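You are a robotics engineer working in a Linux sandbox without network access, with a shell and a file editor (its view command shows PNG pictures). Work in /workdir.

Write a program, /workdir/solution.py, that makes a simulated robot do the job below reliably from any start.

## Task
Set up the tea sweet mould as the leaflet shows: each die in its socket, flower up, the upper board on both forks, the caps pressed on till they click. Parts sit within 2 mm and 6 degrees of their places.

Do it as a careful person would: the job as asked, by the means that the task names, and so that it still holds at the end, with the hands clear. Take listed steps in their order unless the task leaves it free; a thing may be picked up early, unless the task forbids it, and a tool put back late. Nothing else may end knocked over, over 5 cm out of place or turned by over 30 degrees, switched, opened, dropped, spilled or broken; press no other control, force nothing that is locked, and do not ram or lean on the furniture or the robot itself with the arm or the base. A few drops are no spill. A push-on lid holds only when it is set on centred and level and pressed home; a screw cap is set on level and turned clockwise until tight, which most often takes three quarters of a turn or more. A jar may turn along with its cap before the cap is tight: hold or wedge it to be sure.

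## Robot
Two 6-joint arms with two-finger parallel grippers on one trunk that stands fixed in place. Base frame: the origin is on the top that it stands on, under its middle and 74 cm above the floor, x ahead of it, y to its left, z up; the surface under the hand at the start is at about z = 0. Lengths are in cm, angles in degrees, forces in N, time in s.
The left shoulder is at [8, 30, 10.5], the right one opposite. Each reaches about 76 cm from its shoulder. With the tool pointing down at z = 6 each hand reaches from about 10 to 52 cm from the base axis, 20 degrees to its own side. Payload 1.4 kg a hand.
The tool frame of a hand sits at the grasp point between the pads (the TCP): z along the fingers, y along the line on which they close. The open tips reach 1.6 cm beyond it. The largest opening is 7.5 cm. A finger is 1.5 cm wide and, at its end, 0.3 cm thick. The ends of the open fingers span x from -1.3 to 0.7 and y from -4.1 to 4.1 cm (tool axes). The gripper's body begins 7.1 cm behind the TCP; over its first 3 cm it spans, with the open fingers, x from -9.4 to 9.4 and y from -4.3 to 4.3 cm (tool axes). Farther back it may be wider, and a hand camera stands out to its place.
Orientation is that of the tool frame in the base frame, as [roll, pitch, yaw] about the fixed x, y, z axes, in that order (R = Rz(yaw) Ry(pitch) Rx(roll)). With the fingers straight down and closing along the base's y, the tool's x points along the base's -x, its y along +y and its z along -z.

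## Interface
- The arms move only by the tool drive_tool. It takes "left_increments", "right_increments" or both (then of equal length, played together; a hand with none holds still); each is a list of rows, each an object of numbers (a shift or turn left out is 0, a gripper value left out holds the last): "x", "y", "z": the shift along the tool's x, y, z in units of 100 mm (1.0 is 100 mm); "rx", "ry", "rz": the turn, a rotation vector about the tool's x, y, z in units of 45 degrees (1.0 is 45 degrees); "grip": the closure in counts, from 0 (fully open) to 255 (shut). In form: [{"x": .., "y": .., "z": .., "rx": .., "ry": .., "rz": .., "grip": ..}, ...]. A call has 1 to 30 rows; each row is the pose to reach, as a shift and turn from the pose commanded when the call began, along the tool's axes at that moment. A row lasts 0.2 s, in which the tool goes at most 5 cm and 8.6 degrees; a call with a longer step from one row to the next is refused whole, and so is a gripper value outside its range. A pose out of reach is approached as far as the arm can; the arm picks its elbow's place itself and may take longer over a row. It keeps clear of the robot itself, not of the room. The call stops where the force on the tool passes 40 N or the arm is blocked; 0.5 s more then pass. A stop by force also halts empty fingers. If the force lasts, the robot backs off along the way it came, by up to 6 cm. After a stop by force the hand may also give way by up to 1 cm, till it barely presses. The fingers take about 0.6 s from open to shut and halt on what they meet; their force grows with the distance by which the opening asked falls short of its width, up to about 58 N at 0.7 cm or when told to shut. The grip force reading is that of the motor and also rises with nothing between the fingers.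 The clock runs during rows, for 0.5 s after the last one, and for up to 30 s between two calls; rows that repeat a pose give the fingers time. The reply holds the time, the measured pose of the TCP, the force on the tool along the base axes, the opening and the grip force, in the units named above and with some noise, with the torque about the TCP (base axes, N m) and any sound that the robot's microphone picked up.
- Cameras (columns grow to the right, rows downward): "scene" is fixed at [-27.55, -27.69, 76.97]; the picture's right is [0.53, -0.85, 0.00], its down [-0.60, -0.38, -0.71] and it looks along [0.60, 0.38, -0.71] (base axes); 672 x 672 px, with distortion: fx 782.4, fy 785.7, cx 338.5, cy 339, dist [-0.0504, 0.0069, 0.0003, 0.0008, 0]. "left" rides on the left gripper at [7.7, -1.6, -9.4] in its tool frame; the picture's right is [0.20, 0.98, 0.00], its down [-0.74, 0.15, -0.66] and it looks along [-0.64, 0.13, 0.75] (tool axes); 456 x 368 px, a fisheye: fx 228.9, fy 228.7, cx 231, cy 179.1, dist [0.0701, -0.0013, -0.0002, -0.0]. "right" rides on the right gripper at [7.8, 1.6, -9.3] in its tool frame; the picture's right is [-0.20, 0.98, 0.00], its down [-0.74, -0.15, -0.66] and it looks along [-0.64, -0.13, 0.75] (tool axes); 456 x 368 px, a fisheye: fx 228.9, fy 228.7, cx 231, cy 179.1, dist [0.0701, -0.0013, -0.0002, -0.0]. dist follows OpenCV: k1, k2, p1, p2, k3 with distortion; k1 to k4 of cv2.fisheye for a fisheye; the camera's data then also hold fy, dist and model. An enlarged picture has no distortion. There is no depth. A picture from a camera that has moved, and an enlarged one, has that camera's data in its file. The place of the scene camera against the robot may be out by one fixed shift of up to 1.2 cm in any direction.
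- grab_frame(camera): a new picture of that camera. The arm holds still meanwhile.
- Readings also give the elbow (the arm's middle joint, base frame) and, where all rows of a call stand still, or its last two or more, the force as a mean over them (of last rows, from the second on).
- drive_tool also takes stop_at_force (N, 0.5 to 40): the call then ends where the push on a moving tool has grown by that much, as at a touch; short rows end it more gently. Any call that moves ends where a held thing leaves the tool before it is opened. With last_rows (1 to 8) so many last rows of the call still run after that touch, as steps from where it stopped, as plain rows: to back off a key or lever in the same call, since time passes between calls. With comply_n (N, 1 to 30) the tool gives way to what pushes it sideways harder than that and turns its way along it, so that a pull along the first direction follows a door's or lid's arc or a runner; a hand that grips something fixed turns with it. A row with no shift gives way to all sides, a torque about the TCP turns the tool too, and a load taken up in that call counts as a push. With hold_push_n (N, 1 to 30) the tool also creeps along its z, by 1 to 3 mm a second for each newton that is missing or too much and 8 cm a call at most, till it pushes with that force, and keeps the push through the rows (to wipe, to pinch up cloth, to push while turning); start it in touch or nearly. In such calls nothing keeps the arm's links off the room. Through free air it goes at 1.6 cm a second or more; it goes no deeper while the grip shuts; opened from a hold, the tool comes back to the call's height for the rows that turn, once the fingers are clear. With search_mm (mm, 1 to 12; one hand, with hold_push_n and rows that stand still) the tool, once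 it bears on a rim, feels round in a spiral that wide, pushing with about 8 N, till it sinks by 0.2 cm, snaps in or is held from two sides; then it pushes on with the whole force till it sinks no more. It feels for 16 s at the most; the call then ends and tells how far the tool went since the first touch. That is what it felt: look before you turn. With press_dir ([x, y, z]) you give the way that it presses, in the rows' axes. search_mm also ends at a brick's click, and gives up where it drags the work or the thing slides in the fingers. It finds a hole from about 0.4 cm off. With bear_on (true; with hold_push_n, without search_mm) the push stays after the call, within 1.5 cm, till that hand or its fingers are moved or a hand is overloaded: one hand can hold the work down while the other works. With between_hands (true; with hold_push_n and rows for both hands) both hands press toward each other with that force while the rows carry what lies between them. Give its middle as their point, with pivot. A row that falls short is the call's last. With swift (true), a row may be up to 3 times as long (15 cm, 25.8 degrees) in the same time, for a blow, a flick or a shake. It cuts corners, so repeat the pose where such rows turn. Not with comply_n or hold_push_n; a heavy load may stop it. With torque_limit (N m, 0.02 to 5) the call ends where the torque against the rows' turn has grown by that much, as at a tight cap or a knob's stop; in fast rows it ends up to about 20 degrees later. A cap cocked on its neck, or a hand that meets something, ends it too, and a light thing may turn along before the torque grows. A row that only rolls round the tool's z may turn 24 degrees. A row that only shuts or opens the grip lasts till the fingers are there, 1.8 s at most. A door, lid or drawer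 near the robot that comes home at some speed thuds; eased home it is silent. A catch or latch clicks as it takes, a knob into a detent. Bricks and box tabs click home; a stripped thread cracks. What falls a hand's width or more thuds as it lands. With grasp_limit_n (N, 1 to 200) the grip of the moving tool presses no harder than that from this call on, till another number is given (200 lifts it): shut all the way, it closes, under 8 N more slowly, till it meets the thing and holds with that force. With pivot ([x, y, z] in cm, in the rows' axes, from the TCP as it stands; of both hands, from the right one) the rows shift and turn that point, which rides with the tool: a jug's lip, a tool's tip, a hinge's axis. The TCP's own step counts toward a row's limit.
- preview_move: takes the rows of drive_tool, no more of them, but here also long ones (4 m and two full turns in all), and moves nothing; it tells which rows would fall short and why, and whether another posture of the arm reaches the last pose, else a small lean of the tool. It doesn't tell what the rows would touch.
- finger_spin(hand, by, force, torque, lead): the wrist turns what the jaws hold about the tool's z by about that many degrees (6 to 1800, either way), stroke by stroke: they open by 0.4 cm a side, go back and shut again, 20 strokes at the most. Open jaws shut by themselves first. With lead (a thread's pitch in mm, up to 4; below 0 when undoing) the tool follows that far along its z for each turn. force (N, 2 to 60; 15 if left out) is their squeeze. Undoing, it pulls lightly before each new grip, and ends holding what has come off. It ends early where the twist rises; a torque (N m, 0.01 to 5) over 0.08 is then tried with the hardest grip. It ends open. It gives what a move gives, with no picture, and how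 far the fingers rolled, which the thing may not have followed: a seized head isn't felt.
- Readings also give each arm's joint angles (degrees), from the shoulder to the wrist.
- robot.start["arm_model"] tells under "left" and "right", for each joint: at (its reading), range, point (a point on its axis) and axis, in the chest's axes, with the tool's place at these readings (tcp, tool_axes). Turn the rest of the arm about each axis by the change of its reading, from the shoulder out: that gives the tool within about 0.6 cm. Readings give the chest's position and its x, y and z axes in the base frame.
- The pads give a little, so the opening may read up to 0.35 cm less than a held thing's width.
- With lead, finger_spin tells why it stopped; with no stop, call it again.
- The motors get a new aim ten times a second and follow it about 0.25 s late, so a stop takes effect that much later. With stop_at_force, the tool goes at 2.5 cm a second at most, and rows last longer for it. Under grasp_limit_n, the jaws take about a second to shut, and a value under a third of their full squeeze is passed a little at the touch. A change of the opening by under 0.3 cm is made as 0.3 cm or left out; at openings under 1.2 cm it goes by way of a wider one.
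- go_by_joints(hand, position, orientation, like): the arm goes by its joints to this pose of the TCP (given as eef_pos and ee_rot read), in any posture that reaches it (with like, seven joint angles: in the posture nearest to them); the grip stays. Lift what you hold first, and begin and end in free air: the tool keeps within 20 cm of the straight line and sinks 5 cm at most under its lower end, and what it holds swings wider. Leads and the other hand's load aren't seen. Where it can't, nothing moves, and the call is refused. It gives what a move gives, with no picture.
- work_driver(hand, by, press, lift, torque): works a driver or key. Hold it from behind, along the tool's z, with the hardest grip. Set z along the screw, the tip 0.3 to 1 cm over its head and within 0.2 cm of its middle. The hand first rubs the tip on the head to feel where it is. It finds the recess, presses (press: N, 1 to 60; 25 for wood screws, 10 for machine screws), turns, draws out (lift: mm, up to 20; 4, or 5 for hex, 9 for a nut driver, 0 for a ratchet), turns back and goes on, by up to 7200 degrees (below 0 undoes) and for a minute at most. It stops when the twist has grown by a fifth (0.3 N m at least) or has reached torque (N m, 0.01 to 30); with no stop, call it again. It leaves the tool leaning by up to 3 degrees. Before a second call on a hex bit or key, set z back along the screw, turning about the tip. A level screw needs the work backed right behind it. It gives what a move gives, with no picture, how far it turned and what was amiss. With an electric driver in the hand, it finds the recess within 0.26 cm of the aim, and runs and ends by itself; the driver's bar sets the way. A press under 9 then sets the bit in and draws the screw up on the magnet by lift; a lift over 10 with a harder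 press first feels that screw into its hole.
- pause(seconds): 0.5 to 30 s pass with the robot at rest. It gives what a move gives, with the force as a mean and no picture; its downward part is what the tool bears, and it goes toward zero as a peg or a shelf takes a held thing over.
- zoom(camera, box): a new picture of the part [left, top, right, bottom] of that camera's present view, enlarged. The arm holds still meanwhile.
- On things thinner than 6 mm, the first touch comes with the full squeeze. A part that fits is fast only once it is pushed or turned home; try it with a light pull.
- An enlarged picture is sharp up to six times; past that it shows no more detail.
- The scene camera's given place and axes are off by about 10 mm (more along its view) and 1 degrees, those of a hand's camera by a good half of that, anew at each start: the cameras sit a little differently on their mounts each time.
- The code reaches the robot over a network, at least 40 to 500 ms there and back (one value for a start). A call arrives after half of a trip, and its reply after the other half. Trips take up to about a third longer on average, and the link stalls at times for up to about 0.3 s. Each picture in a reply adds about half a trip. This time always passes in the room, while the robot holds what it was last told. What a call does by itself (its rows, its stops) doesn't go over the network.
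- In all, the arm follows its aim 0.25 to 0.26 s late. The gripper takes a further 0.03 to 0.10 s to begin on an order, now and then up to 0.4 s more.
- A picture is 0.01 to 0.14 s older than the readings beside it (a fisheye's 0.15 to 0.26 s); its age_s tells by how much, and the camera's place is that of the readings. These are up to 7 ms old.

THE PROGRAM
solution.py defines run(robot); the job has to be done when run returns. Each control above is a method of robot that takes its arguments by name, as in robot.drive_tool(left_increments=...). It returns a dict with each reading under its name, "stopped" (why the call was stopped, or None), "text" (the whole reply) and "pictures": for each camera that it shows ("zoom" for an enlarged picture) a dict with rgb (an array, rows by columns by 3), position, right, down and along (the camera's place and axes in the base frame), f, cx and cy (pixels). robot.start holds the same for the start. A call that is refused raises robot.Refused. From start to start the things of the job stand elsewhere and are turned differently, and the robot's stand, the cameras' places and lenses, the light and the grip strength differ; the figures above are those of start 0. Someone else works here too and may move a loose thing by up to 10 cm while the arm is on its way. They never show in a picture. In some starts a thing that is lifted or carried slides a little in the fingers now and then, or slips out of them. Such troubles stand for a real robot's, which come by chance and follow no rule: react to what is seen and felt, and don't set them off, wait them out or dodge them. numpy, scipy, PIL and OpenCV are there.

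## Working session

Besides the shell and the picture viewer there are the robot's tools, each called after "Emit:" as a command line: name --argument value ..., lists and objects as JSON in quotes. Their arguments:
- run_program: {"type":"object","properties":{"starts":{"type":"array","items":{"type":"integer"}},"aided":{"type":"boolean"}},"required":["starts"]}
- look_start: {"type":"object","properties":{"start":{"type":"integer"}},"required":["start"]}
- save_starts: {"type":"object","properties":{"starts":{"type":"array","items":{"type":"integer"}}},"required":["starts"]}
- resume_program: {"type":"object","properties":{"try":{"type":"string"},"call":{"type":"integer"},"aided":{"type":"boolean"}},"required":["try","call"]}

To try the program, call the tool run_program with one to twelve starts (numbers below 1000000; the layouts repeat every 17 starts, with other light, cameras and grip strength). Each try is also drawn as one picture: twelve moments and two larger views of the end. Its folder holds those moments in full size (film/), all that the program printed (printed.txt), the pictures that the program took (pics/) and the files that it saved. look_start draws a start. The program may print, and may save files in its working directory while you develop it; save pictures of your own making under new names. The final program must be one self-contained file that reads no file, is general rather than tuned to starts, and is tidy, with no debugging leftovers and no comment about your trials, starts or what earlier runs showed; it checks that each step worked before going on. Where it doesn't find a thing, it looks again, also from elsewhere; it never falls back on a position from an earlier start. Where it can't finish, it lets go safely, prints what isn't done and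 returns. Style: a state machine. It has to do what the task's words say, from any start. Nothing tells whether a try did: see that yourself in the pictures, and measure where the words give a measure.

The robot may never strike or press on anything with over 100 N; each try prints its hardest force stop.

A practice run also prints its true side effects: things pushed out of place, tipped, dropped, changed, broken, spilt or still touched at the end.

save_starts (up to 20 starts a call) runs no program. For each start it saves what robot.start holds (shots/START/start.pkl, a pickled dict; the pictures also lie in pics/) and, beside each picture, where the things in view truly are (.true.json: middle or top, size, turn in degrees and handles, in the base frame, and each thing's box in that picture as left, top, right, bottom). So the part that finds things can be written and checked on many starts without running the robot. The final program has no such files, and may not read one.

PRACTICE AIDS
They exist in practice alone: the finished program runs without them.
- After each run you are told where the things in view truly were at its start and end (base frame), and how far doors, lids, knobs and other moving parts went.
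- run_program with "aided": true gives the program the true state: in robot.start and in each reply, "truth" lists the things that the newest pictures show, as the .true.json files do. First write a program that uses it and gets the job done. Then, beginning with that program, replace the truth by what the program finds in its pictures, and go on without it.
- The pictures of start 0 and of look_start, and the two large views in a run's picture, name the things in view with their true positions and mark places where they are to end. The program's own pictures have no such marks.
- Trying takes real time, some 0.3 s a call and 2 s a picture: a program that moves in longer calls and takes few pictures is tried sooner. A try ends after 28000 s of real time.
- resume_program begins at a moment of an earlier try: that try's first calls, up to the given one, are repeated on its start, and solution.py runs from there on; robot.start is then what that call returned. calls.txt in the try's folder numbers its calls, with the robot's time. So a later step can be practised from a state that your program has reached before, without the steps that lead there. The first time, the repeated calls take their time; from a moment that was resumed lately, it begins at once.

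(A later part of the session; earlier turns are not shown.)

```bash
cd /workdir && ls && wc -l parts/*.py && cat build.sh && cat n
```

```text
build.sh
dev
n
old
parts
pics
runs
shots
solution.py
start0
  168 parts/a_kin.py
  319 parts/b_shapes.py
  222 parts/c_vision.py
  111 parts/d_belief.py
  248 parts/e_world.py
  153 parts/f_plan.py
   94 parts/g_arm.py
  332 parts/h_job.py
 1647 total
# Notes (dev)
Build: parts/*.py are concatenated into solution.py; dev/exp_common.py = quick probe helper. Never override PYTHONPATH (cv2).
## Geometry (cm), part frames have origin at bottom centre, truth yaw = frame's x
- lower board 35.6x7.2x3.6; sockets x=-9.6 round,-4.8 square,0 oval,4.8 hex,9.6 diamond; depth ~1.0; rim = die+0.17, wall = die+~0.045; label on -y side
- rails x 13.35..17.35, y 1.75..2.6, ~0.38 high, chamfer .15; posts x=+-14.3 r .6 to z7.35, shoulder 7.5, tip r .4 to 8.4, r .25 at 8.65
- upper 32x5.6x2.4, holes die+0.08, post holes 10-gon r .68; rests z 5.2..7.6
- fork 6.2x3.4x1.6, slot opens to -x, x -3.1..-0.9, width ~1.3; place centre at +-15.85 (leaflet)
- dies h 4, top chamfer .1: round 16-gon r1.6; square 2.6; oval 12-gon 1.2x1.9; hex r1.7 vertex on x; diamond 1.5x2. cap r1.3 h2.1 domed
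- finger outline (x,z): (.7,1.6),(-.5,1.6),(-5.5,-3.7),(-9.3,-4.9),top -6.8; thickness .3@1.6,.55@0,.9@-1.5,2.3@-5; plate z-6.9..-8.5,x-9.2..-.2,y+-3.9; cyl r2.85 about x=-4.4 to z-18; J5 housing x-13.6..-7.6,z-13.4..-20.5 (on link4); camera cube (8.1,-+1.7,-10.7) r1.7
## Arm: follows cmd within ~2 mm (per joint deadband ~0.3-0.5deg), stick-slip ~0.6mm, ~1 N/mm; drive_tool gives no pictures; q4<=88 limits height of a vertical tool
#!/bin/bash
# ./build.sh [stop-state] -> dev build with logging;  ./build.sh final -> clean build
cd /workdir
if [ "$1" = final ]; then cat parts/*.py | grep -v '# dev$' > solution.py
else (cat parts/*.py dev/hooks.py; echo "STOP_AT = '$1'") > solution.py; fi
python -c "import solution" && (python -m pyflakes solution.py 2>/dev/null; wc -l solution.py)
#!/bin/bash
# notes of the newest run of a start
cat $(ls -d /workdir/runs/*start$1 | tail -1)/notes.txt
```

```bash
cd /workdir && cat parts/h_job.py
```

```text
# ---------------------------------------------------------------- the job

class Seat:
    """A part's place on the lower board, the leaflet's step that fills it, and the shifts by which the part comes in."""

    def __init__(self, name, kind, step, place, way):
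        self.name, self.kind, self.step, self.place, self.way = name, kind, step, place, np.array(way, float)


SEATS = [Seat(f'{kind} die', kind, 2, shift(die[1], 0, SOCKET_FLOOR), [(0, 0, 4.5), (0, 0, 1.45)])
         for kind, die in DIES.items()]
SEATS.append(Seat('upper board', 'upper', 4, shift(z=UPPER_Z), [(0, 0, 5.2), (0, 0, 3.95), (0, 0, 2.7)]))
for end_name, end_turn in (('diamond', turn('z', 0)), ('round', turn('z', math.pi))):
    SEATS.append(Seat(f'fork by the {end_name} die', 'fork', 3, end_turn @ shift(FORK_X, 0, BOARD_TOP),
                      [(3.0, 0, 4.0), (3.0, 0, 0.9), (0.03, 0, 0.8)]))
    SEATS.append(Seat(f'cap by the {end_name} die', 'cap', 5, end_turn @ shift(POST_X, 0, CAP_Z),
                      [(0, 0, 3.0), (0, 0, 1.45)]))

PICK_SPARE, RELEASE_SPARE = 1.8, 0.9  # by how much the fingers open wider than a thing
REGRASP_COST = 6.0


class Move:
    """One pick and place: to a seat, or to a pose on the table from where the thing is gripped anew."""

    def __init__(self, cost, thing, hand, grasp, width, target):
        self.cost, self.thing, self.hand, self.grasp, self.width, self.target = cost, thing, hand, grasp, width, target


def table_spots(shape, rests, space):
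    """Poses at which a thing may be set down, clear of everything."""
    random = np.random.default_rng(0)
    poses = []
    for _ in range(1500):
        x, y, yaw = random.uniform((14, -46, 0), (44, 46, 2 * math.pi))
        T = flat_pose(x, y * random.choice((0.4, 1)), yaw) @ rests[random.integers(len(rests))]
        if space.distance(apply(T, shape.skin)).min() > 3:
            poses.append(T)
            if len(poses) == 60 * len(rests):
                break
    return poses


def plan_move(world, thing, seats, regrasp):
    """The easiest first move that takes a thing toward one of the seats."""
    shape, now = thing.shape, world.pose(thing)
    tools, widths, costs = (np.array(column) for column in zip(*shape.grasps))
    grasps = shape.symmetries[:, None] @ tools
    spaces = [Space(world, hand, thing, other_arm=False) for hand in HANDS]

    def efforts(T, spare, lifts=(HOVER * UP,)):
        """By hand, symmetry and grasp."""
        gaps = np.tile(np.minimum(widths + spare, OPEN), len(grasps))
        return np.array([space.effort((T @ grasps).reshape(-1, 4, 4), gaps, lifts).reshape(grasps.shape[:2])
                         for space in spaces])

    goals = [world.pose(world.lower) @ seat.place for seat in seats]
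    targets = list(seats)
    onward = np.array([1.5 * efforts(T, RELEASE_SPARE, seat.way[::-1] @ T[:3, :3].T).min(1)
                       for T, seat in zip(goals, seats)]) + costs
    if regrasp:
        spots = table_spots(shape, shape.rests[:2 if tilt_of(now) > 120 * DEG else 1], spaces[0])
        at_spot = np.array([efforts(T, PICK_SPARE).min(1) for T in spots]).reshape(-1, *onward.shape[1:])
        targets += spots
        for _ in range(3):
            rest_of_way = (at_spot + onward.min(0)).min((1, 2), keepdims=True)
            onward = np.vstack([onward[:len(seats)], at_spot + costs + rest_of_way + REGRASP_COST])
    total = efforts(now, PICK_SPARE) + onward[:, :, None]
    target, hand, symmetry, grasp = np.unravel_index(total.argmin(), total.shape)
    return Move(total.min(), thing, HANDS[hand], grasps[symmetry, grasp], widths[grasp], targets[target])


class Job:
    """The state machine. Each state is a method that does one step, checks it and returns the next state."""

    SEARCH_SPOTS = ((38, 0), (18, 14), (18, -14), (48, 32), (48, -32), (22, 46), (22, -46), (58, 12), (58, -12),
                    (4, 14), (4, -14), (64, 36), (64, -36), (44, 56), (44, -56), (4, 52), (4, -52))

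    def __init__(self, robot):
        self.world = World(robot)
        self.belief, self.lower = self.world.belief, self.world.lower
        self.arms = {hand: Arm(self.world, hand) for hand in HANDS}
        self.move = self.goal = None
        self.setbacks = 0

    def run(self):
        state = self.prepare
        while state:
            note('STATE', state.__name__)  # dev
            try:
                state = state()
            except (Setback, self.world.robot.Refused) as trouble:
                note('SETBACK', trouble)  # dev
                self.setbacks += 1
                state = self.recover if self.setbacks < MAX_SETBACKS else None
        for seat in self.open_seats():
            print(f'Not done: the {seat.name} is not in its place.')

    # states

    def prepare(self):
        for hand, arm in self.arms.items():
            raised = arm.q - np.array([0, 14, 0, 0, 0, 0]) * DEG
            arm.follow([arm.q, raised, np.r_[arm.q[0], self.parked(hand)[1:]], self.parked(hand)], 3.8)
            arm.anchor()
            arm.grip(4.0)
            if not self.world.see_fingers(hand):
                raise Setback(f'the {hand} fingers don\'t show')
            arm.grip(OPEN)
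        return self.survey

    def survey(self):
        self.find([self.world.leaflet, self.lower])
        board = apply(self.world.pose(self.lower), self.lower.shape.skin)
        for hand in HANDS:
            for distance, slope in ((38, 50), (24, 70)):
                self.look_from(hand, board, distance, slope, self.lower)
                self.world.scan(self.world.grab(hand))
        self.find(self.world.things)
        return self.choose

    def choose(self):
        seats = self.open_seats()
        if not seats:
            return self.finish
        seats = [seat for seat in seats if seat.step == seats[0].step]
        wanted = [thing for thing in self.world.things if not thing.seat and thing.kind in {s.kind for s in seats}]
        self.find([self.lower] + wanted)
        moves = [plan_move(self.world, thing, [s for s in seats if s.kind == thing.kind], False) for thing in wanted]
        self.move = min(moves, key=lambda move: move.cost)
        if self.move.cost > REGRASP_COST + 4:
            thing = self.move.thing
            self.move = plan_move(self.world, thing, [s for s in seats if s.kind == thing.kind], True)
        note('PLAN', self.move.thing.name, self.move.hand, self.move.cost, getattr(self.move.target, 'name', 'table'), np.array([m.cost for m in moves]), 180 - tilt_of(self.world.pose(self.move.thing) @ self.move.grasp) / DEG)  # dev
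        if np.isinf(self.move.cost):
            raise Setback(f'the {self.move.thing.name} can\'t be reached')
        return self.approach

    def approach(self):
        arm, thing = self.arm, self.move.thing
        self.make_way(arm.hand)
        arm.grip(self.move.width + PICK_SPARE)
        for height in (HOVER, HOVER - 1.5, 0):
            tool = self.world.pose(thing) @ self.move.grasp
            tool = pose(height * unit(UP - tool[:3, 1] * tool[2, 1])) @ tool
            if height == HOVER:
                arm.travel(self.belief.joints(arm.hand, tool))
            else:
                arm.glide(tool)
            view = self.world.grab(arm.hand)
            if not self.world.track(thing, view, closely=height > 0) and height:
                thing.known = False
                self.world.scan(view)
                return self.choose
        return self.take

    def take(self):
        arm, thing, width = self.arm, self.move.thing, self.move.width
        for _ in range(3):
            tool = self.world.pose(thing) @ self.move.grasp
            note('grasp error', tw(inv(tool) @ arm.tool))  # dev
            if norm(tool[:3, 3] - arm.tool[:3, 3]) < 0.12:
                break
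            arm.glide(tool)
        arm.grip(width + 0.6, width, width - 0.6, 0)
        note('gap', self.world.gap[arm.hand], width)  # dev
        if abs(self.world.gap[arm.hand] - width) > 0.6:
            raise Setback(f'the fingers missed the {thing.name}')
        self.belief.attach(thing.name, arm.hand, spread(0.2, 3, pose(thing.shape.middle)))
        arm.glide(shift(z=HOVER) @ arm.tool, keep_lead=False)
        if not self.world.track(thing, self.world.grab(arm.hand), closely=True):
            raise Setback(f'the {thing.name} doesn\'t show in the fingers')
        note('in hand', tw(self.belief.pose(thing.name, arm.hand) @ self.move.grasp))  # dev
        return self.carry if isinstance(self.move.target, Seat) else self.set_down

    def carry(self):
        arm, thing, seat = self.arm, self.move.thing, self.move.target
        T = self.world.pose(self.lower) @ seat.place
        tools = T @ thing.shape.symmetries @ self.belief.pose(arm.hand, thing.name)
        lifts = seat.way[::-1] @ T[:3, :3].T
        effort = Space(self.world, arm.hand, thing).effort(tools, np.full(len(tools), self.move.width + 0.5), lifts, True)
        if np.isinf(effort.min()):
            raise Setback(f'the {thing.name} sits badly in the fingers')
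        self.goal = thing.shape.symmetries[effort.argmin()]
        arm.travel(self.belief.joints(arm.hand, pose(lifts[-1]) @ tools[effort.argmin()]), 2.8)
        return self.insert

    def insert(self):
        arm, seat = self.arm, self.move.target
        self.watch()
        for attempt in range(4):
            for offset in seat.way[1:]:
                self.align(offset)
            arm.glide(self.tool_for(-0.25 * UP), 0.4)
            self.watch()
            note('INSERTED', seat.name, attempt, tw(self.misplacement()))  # dev
            if self.misplacement()[2, 3] < 0.3:
                return self.release
        raise Setback(f'the {seat.name} doesn\'t go in')

    def release(self):
        arm, thing, seat = self.arm, self.move.thing, self.move.target
        self.let_go(arm, self.lower.name)
        self.watch()
        note('RELEASED', seat.name, tw(self.misplacement()))  # dev
        if norm(self.misplacement()[:3, 3]) > 0.35:
            raise Setback(f'the {seat.name} is not in its place')
        thing.seat = seat
        return self.choose

    def set_down(self):
        arm, thing = self.arm, self.move.thing
        for height in (HOVER, 0.5, -0.15):
            tool = shift(z=height) @ self.move.target @ self.belief.pose(arm.hand, thing.name)
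            if height == HOVER:
                arm.travel(self.belief.joints(arm.hand, tool), 2.8)
                self.world.track(thing, self.world.grab(arm.hand), closely=True)
            else:
                arm.glide(tool, 0.7)
        self.let_go(arm, None)
        thing.known = False
        self.world.scan(self.world.grab(arm.hand))
        return self.choose

    def recover(self):
        for arm in self.arms.values():
            if arm.tool[2, 3] < 16:
                self.let_go(arm, None)
        self.move.thing.known = False
        return self.choose

    def finish(self):
        self.make_way(None)

    # what the states share

    @property
    def arm(self):
        return self.arms[self.move.hand]

    @staticmethod
    def parked(hand):
        return np.array([60 * SIDE[hand], -22, 98, 80, 0, 0]) * DEG

    def open_seats(self):
        return sorted((seat for seat in SEATS if all(thing.seat is not seat for thing in self.world.things)),
                      key=lambda seat: seat.step)

    def make_way(self, hand):
        """Parks the arms other than this one."""
        for other in HANDS:
            if other != hand:
                self.arms[other].travel(self.parked(other))

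    def look_from(self, hand, points, distance, slope, thing=None):
        self.make_way(hand)
        space = Space(self.world, hand)
        blockers = self.world.blockers(None, thing, [other for other in HANDS if other != hand])
        for q in space.viewpoints(points, blockers, distance, slope * DEG)[:3]:
            path = space.route(q)
            if path is not None:
                self.arms[hand].follow(path, 3.8)
                return True
        return False

    def find(self, things):
        """Looks, from more and more places, until these things are known."""
        world = self.world
        spots = list(self.SEARCH_SPOTS)
        if not all(thing.known for thing in things):
            self.make_way(None)
            world.scan(world.grab('scene'))
        while not all(thing.known for thing in things):
            if not spots:
                raise Setback('not everything is to be found')
            spot = np.r_[world.puzzles.pop(0)[:2] if world.puzzles else spots.pop(0), 2]
            hand = HANDS[int(spot[1] < 0)]
            if self.look_from(hand, spot[None], 28, 65):
                puzzles = list(world.puzzles)
                world.scan(world.grab(hand))
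                world.puzzles = puzzles
        world.puzzles = []

    def let_go(self, arm, support):
        """Opens the fingers a little and takes the hand up."""
        gap = self.world.gap[arm.hand]
        for thing in self.world.things:
            if self.world.holder(thing) == arm.hand:
                self.belief.attach(thing.name, support, spread(0.2, 3))
        arm.grip(gap + 0.2, gap + RELEASE_SPARE, gap + RELEASE_SPARE)
        arm.glide(shift(z=3) @ arm.tool, 0.8, keep_lead=False)

    def watch(self):
        """Looks at the mould and at the thing in work."""
        thing, view = self.move.thing, self.world.grab(self.arm.hand)
        middle = apply(self.belief.pose(thing.name, view.frame), thing.shape.middle)
        view.enlarged = self.world.enlarge(view, middle + 4.2 * np.r_[np.eye(3), -np.eye(3)])
        self.world.track(self.lower, view)
        self.belief.loosen(thing.name, spread(0.02, 1 / thing.shape.radius))
        self.world.track(thing, view)

    def misplacement(self):
        return inv(self.move.target.place) @ self.belief.pose(self.move.thing.name, self.lower.name) @ inv(self.goal)

    def tool_for(self, offset):
        """The tool's pose that holds the thing at this shift from its seat."""
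        return self.world.pose(self.lower) @ self.move.target.place @ pose(offset) @ self.goal \
            @ self.belief.pose(self.arm.hand, self.move.thing.name)

    def align(self, offset):
        foot = ring(self.move.thing.shape.outline, 0)

        def error():
            return norm((apply(self.misplacement(), foot) - foot - offset) * (1, 1, 0.3)).max()

        for look in range(4):
            for _ in range(4):
                self.arm.glide(self.tool_for(offset), 0.7)
                note('  nudge', error(), tw(inv(pose(offset)) @ self.misplacement()))  # dev
                if error() < 0.08:
                    break
            self.watch()
            note('align', error(), tw(inv(pose(offset)) @ self.misplacement()))  # dev
            if error() < 0.1 + 0.02 * look:
                break


MAX_SETBACKS = 2


def run(robot):
    Job(robot).run()
```

```bash
cd /workdir && cat parts/g_arm.py parts/f_plan.py
```

```text
# ---------------------------------------------------------------- moving

LAG = np.array([0.17, 0.3, 0.32, 0.22, 0.26, 0.25]) * DEG  # by which friction holds a joint behind its command


class Setback(Exception):
    """A step didn't work out."""


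class Arm:
    def __init__(self, world, hand):
        self.world, self.belief, self.hand = world, world.belief, hand
        self.command = read_pose(world.robot.start, hand)
        self.side = np.zeros(6)  # the way in which each joint was last driven
        self.heard = ''

    @property
    def q(self):
        return self.belief.readings[self.hand]

    @property
    def tool(self):
        return self.belief.pose(self.hand)

    def _send(self, commands, gaps=None, **options):
        rows = []
        for i, command in enumerate(commands):
            step = twist(inv(self.command) @ command) / np.repeat((10, 45 * DEG), 3)
            rows.append(dict(zip(('x', 'y', 'z', 'rx', 'ry', 'rz'), map(float, step))))
            if gaps is not None:
                rows[-1]['grip'] = round(255 * float(np.clip(1 - gaps[i] / OPEN, 0, 1)))
        reply = self.world.robot.drive_tool(**{self.hand + '_increments': rows}, **options)
        self.world.read(reply)
        self.heard += reply['text']
        if reply['stopped'] or any('out of reach' in key for key in reply):
            self.command = read_pose(reply, self.hand)
            raise Setback(reply['stopped'] or 'a pose was out of reach')
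        self.command = commands[-1]

    def anchor(self):
        """Makes the pose that the robot holds for commanded agree with ours again. Needs free air."""
        angles = Rotation.from_matrix(self.command[:3, :3]).as_euler('xyz', True)
        try:
            self.world.read(self.world.robot.go_by_joints(
                hand=self.hand, position=self.command[:3, 3].tolist(), orientation=angles.tolist()))
        except self.world.robot.Refused:
            self.command = tool_pose(self.hand, self.q + LAG * self.side)

    def follow(self, path, pace, keep_lead=False):
        """Passes the joint readings of the path, by at most the pace in a row, allowing for friction.

        With keep_lead the command stays as far ahead as load and friction hold the arm back now.
        """
        path = np.vstack([np.linspace(a, b, 12) for a, b in zip(path, path[1:])])
        tools = tool_pose(self.hand, path)
        steps = np.maximum(norm(np.diff(tools[:, :3, 3], axis=0)), 30 * norm(rotvec(inv(tools[:-1]) @ tools[1:])))
        way = np.r_[0, np.cumsum(steps + 1e-9)]
        time = np.linspace(0, 1, math.ceil(1.5 * way[-1] / pace) + 2)
        share = time - np.sin(2 * math.pi * time) / (4 * math.pi)
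        path = np.array([np.interp(share * way[-1], way, angles) for angles in path.T]).T
        lead = solve_joints(self.hand, self.command) - path[0] - LAG * self.side
        commands = []
        for before, q, done in zip(path, path[1:], share[1:]):
            self.side = np.clip(self.side + (q - before) / (0.04 * DEG), -1, 1)
            commands.append(tool_pose(self.hand, q + LAG * self.side + lead * (1 if keep_lead else 1 - done)))
        commands.append(commands[-1])
        for start in range(0, len(commands), 24):
            self._send(commands[start:start + 24])

    def travel(self, goal, pace=3.8):
        """Goes round the obstacles to these joint readings."""
        if not joint_room(self.hand, goal) > 0:
            raise Setback('a pose is out of reach')
        if abs(goal - self.q).max() > 1.5 * DEG:
            path = Space(self.world, self.hand).route(goal)
            if path is None:
                raise Setback('no way is free')
            note('travel', self.hand, len(path), goal / DEG)  # dev
            self.follow(path, pace)

    def glide(self, tool, pace=1.0, keep_lead=True):
        """Takes the tool straight to a true pose."""
        start = self.tool
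        path = self.belief.joints(self.hand, np.array([blend(start, tool, share) for share in np.linspace(0, 1, 6)]))
        if np.isnan(path).any():
            raise Setback('a pose is out of reach')
        low, high = joint_limits(self.hand)
        self.follow(np.clip(path - path[0] + self.q, low + DEG, high - DEG), pace, keep_lead)

    def grip(self, *gaps):
        """Takes the fingers through these openings, one in a row."""
        self._send([self.command] * (len(gaps) + 1), [*gaps, gaps[-1]])


# ---------------------------------------------------------------- planning

HOVER = 4.5  # the hand comes down on a thing, and leaves it, over this height
ROOMY = 2.2  # clearance that is enough on the way


def box_distance(points, half, rounding):
    x, y, z = np.moveaxis(abs(points) - half + (rounding, rounding, 0), -1, 0)
    side = np.hypot(np.maximum(x, 0), np.maximum(y, 0)) + np.minimum(np.maximum(x, y), 0) - rounding
    return np.hypot(np.maximum(side, 0), np.maximum(z, 0)) + np.minimum(np.maximum(side, z), 0)


def finger_balls():
    """Balls (x, y, z, radius) that stand for the shut fingers but their very ends, with a margin."""
    levels, *sides = np.array(FINGER_ROOM).T
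    balls = []
    for z in (1.0, 0.3, -0.5, -1.5, -2.6, -3.7, -5.2):
        x0, x1, _, thick = (np.interp(z, levels, side) for side in sides)
        for x in np.linspace(x0 + thick / 2, x1 - thick / 2, math.ceil((x1 - x0) / (0.5 + thick * 0.7)) + 1):
            balls += [(x, y, z, thick / 2 + 0.07 * (1 - z)) for y in (-thick / 2, thick / 2)]
    return np.array(balls)


FINGER_BALLS = finger_balls()
HAND_BALLS = np.array([(x, y, -7.8, 2.2) for x in (-8, -4.5, -1) for y in (-2.8, 0, 2.8)]
                      + [(-4.4, 0, z, 3.9) for z in (-11, -14.5, -18)]
                      + [(1.5, 0, -12, 2.0), (4.5, 0, -11.5, 2.4), (8.1, -1.6, -10.7, 2.4), (8.1, 1.6, -10.7, 2.4)])
LINK_BALLS = (np.array([(0, 0, 15, 5.0), (0, 0, 21, 5.5), (0, 0, 27, 6.0)]),
              np.array([(-6, 0, z, 5.2) for z in (2, 8, 14, 19, 24.5)]),
              np.array([(-6.2, 0, 7.2, 5.0), (-3.5, 0, 2, 5.0)]))


def joint_room(hand, q):
    """The least angle that is left to a joint's limit, or to the stretched arm; below 0 if out of reach."""
    low, high = joint_limits(hand)
    low[2] = 30 * DEG
    low[0], high[0] = max(low[0], -135 * DEG), min(high[0], 135 * DEG)
    return np.nan_to_num(np.minimum(q - low, high - q).min(-1), nan=-1)


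class Space:
    """The room in which one arm moves."""

    def __init__(self, world, hand, skip=None, other_arm=True):
        self.belief, self.hand, self.gap = world.belief, hand, world.gap[hand]
        bodies = world.robot_bodies([other for other in HANDS if other != hand and other_arm])
        self.load = np.zeros((0, 4))
        for thing in world.things:
            if thing is skip or not thing.known:
                continue
            if world.holder(thing) == hand:
                self.load = np.pad(apply(self.belief.pose(thing.name, hand), thing.shape.skin), ((0, 0), (0, 1)))
            else:
                bodies.append((thing.shape, world.pose(thing)))
        self.boxes = [(T @ frame, half, rounding) for body, T in bodies for frame, half, rounding in body.boxes]

    def distance(self, points):
        """From each point to the nearest obstacle, up to 11."""
        result = np.full(points.shape[:-1], 11.0)
        x, y, z = np.moveaxis(points, -1, 0).astype(np.float32)
        for T, half, rounding in self.boxes:
            reach = abs(T[:3, :3]) @ half + 11
            near = (z < T[2, 3] + reach[2]) & (abs(x - T[0, 3]) < reach[0]) & (abs(y - T[1, 3]) < reach[1])
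            result[near] = np.minimum(result[near], box_distance(apply(inv(T), points[near]), half, rounding))
        return result

    def clearance(self, q, gaps=None):
        """For each row of joint readings, how clear the arm and its load are of everything."""
        links = self.belief.links(self.hand, q)
        balls = np.vstack([FINGER_BALLS, HAND_BALLS, self.load])
        points = apply(links[-1], balls[:, :3])
        opening = links[-1][:, :3, 1] * np.reshape(self.gap if gaps is None else gaps, (-1, 1)) / 2
        points[:, :len(FINGER_BALLS)] += np.sign(FINGER_BALLS[:, 1:2]) * opening[:, None]
        frame, half, _ = LINKS[0].boxes[0]
        own = (box_distance(apply(inv(links[0] @ frame), points), half, 1.5) - balls[:, 3]).min(1)
        points = np.hstack([points] + [apply(T, link[:, :3]) for T, link in zip(links, LINK_BALLS)])
        radii = np.vstack([balls, *LINK_BALLS])[:, 3]
        return np.minimum(own, (np.minimum(self.distance(points), points[..., 2]) - radii).min(1))

    def effort(self, tools, gaps, lifts, lenient=False):
        """How awkward each tool pose is to reach, along with the poses shifted from it by the lifts."""
        stages = [self.belief.joints(self.hand, pose(lift) @ tools) for lift in [np.zeros(3), *lifts]]
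        room = np.min([joint_room(self.hand, q) for q in stages], 0)
        tilt = np.arccos(np.clip(-tools[:, 2, 2], -1, 1))
        good = (room > (0 if lenient else 4 * DEG)) & (tilt < 65 * DEG) & (abs(tools[:, 2, 1]) < 0.55)
        clear = np.full(len(tools), ROOMY)
        for q in (stages[0], stages[-1]):
            for chunk in np.array_split(np.flatnonzero(good), good.sum() // 2000 + 1):
                clear[chunk] = np.minimum(clear[chunk], self.clearance(q[chunk], gaps[chunk]))
            good &= clear > (-0.15 if lenient else 0.15)
        cost = (tilt / (30 * DEG)) ** 2 + 8 * abs(tools[:, 2, 1]) + 3 * ramp(room, 18 * DEG, 4 * DEG) ** 2 \
            + 4 * ramp(clear, 0.75, 0.15) ** 2 + 0.1 * stages[0][:, 5] ** 2 + ramp(stages[0][:, 2], 80 * DEG, 30 * DEG)
        return np.where(good, cost, np.inf)

    def route(self, goal):
        """Joint readings to pass on the way to the goal, or None."""
        ends = np.array([self.belief.readings[self.hand], goal])
        scale = np.array([40, 40, 35, 25, 18, 10])  # roughly how far each joint moves the hand
        snug = np.minimum(self.clearance(ends), ROOMY) - 0.15

        def free(q):
            needed = (snug + 0.1 * norm((q[:, None] - ends) * scale)).min(1)
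            return self.clearance(q) > np.minimum(needed, ROOMY)

        def passable(a, b):
            return free(np.linspace(a, b, int(norm((b - a) * scale) / 0.7) + 2)).all()

        if passable(*ends):
            return ends
        random = np.random.default_rng(0)
        for count in (300, 900):
            share = np.clip(random.uniform(-0.5, 1.5, (count, 1)), 0, 1)
            nodes = ends[0] + share * (ends[1] - ends[0]) \
                + (random.normal(size=(count, 6)) - (0, 1, 0.5, 0, 0, 0)) / scale * random.uniform(1, 4, (count, 1)) ** 2
            nodes = nodes[joint_room(self.hand, nodes) > 2 * DEG]
            nodes = np.vstack([ends, nodes[free(nodes)]])
            lengths = norm((nodes[:, None] - nodes) * scale) ** 1.1 + 3
            checked = {}
            for _ in range(count // 2):
                total, before = dijkstra(lengths, indices=1, return_predecessors=True)
                if np.isinf(total[0]):
                    break
                path = [0]
                while path[-1] != 1:
                    path.append(before[path[-1]])
                for a, b in zip(path, path[1:]):
                    if (a, b) not in checked:
                        checked[a, b] = passable(nodes[a], nodes[b])
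                    if not checked[a, b]:
                        lengths[a, b] = lengths[b, a] = np.inf
                        lengths[max(a, b)] += 0.5
                if all(checked[step] for step in zip(path, path[1:])):
                    return nodes[path]
        return None

    def viewpoints(self, points, solids, distance, slope):
        """Joint readings, the best first, at which the camera sees the points from about this distance and slope."""
        low, high = joint_limits(self.hand)
        target = points.mean(0)
        q = np.random.default_rng(0).uniform(low, high, (40000, 6)) * (0.35, 0.7, 1, 1, 0.6, 0.95)
        q[:, 0] += math.atan2(*(target - arm_base(self.hand))[1::-1])
        q = q[(joint_room(self.hand, q) > 5 * DEG) & (abs(q[:, 1:4].sum(1) - 160 * DEG) < 50 * DEG)]
        cameras = self.belief.links(self.hand, q)[-1] @ self.belief.value[self.hand + ' camera']
        sight = target - cameras[:, :3, 3]
        aim = (cameras[:, :3, :3] @ unit((0, -0.4, 1)) * unit(sight)).sum(1)
        cost = 40 * (1 - aim) + abs(norm(sight) - distance) / 6 + 3 * abs(np.arcsin(-unit(sight)[:, 2]) - slope) \
            + 0.3 * norm(q - self.belief.readings[self.hand])
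        best = np.argsort(cost)[:250]
        best = best[(self.clearance(q[best]) > ROOMY + 1.5) & (aim[best] > 0.9)][:40]
        shown = np.array([1 - hidden(points, eye, solids).mean() for eye in cameras[best, :3, 3]])
        return q[best[np.argsort(cost[best] - 8 * shown)]]
```

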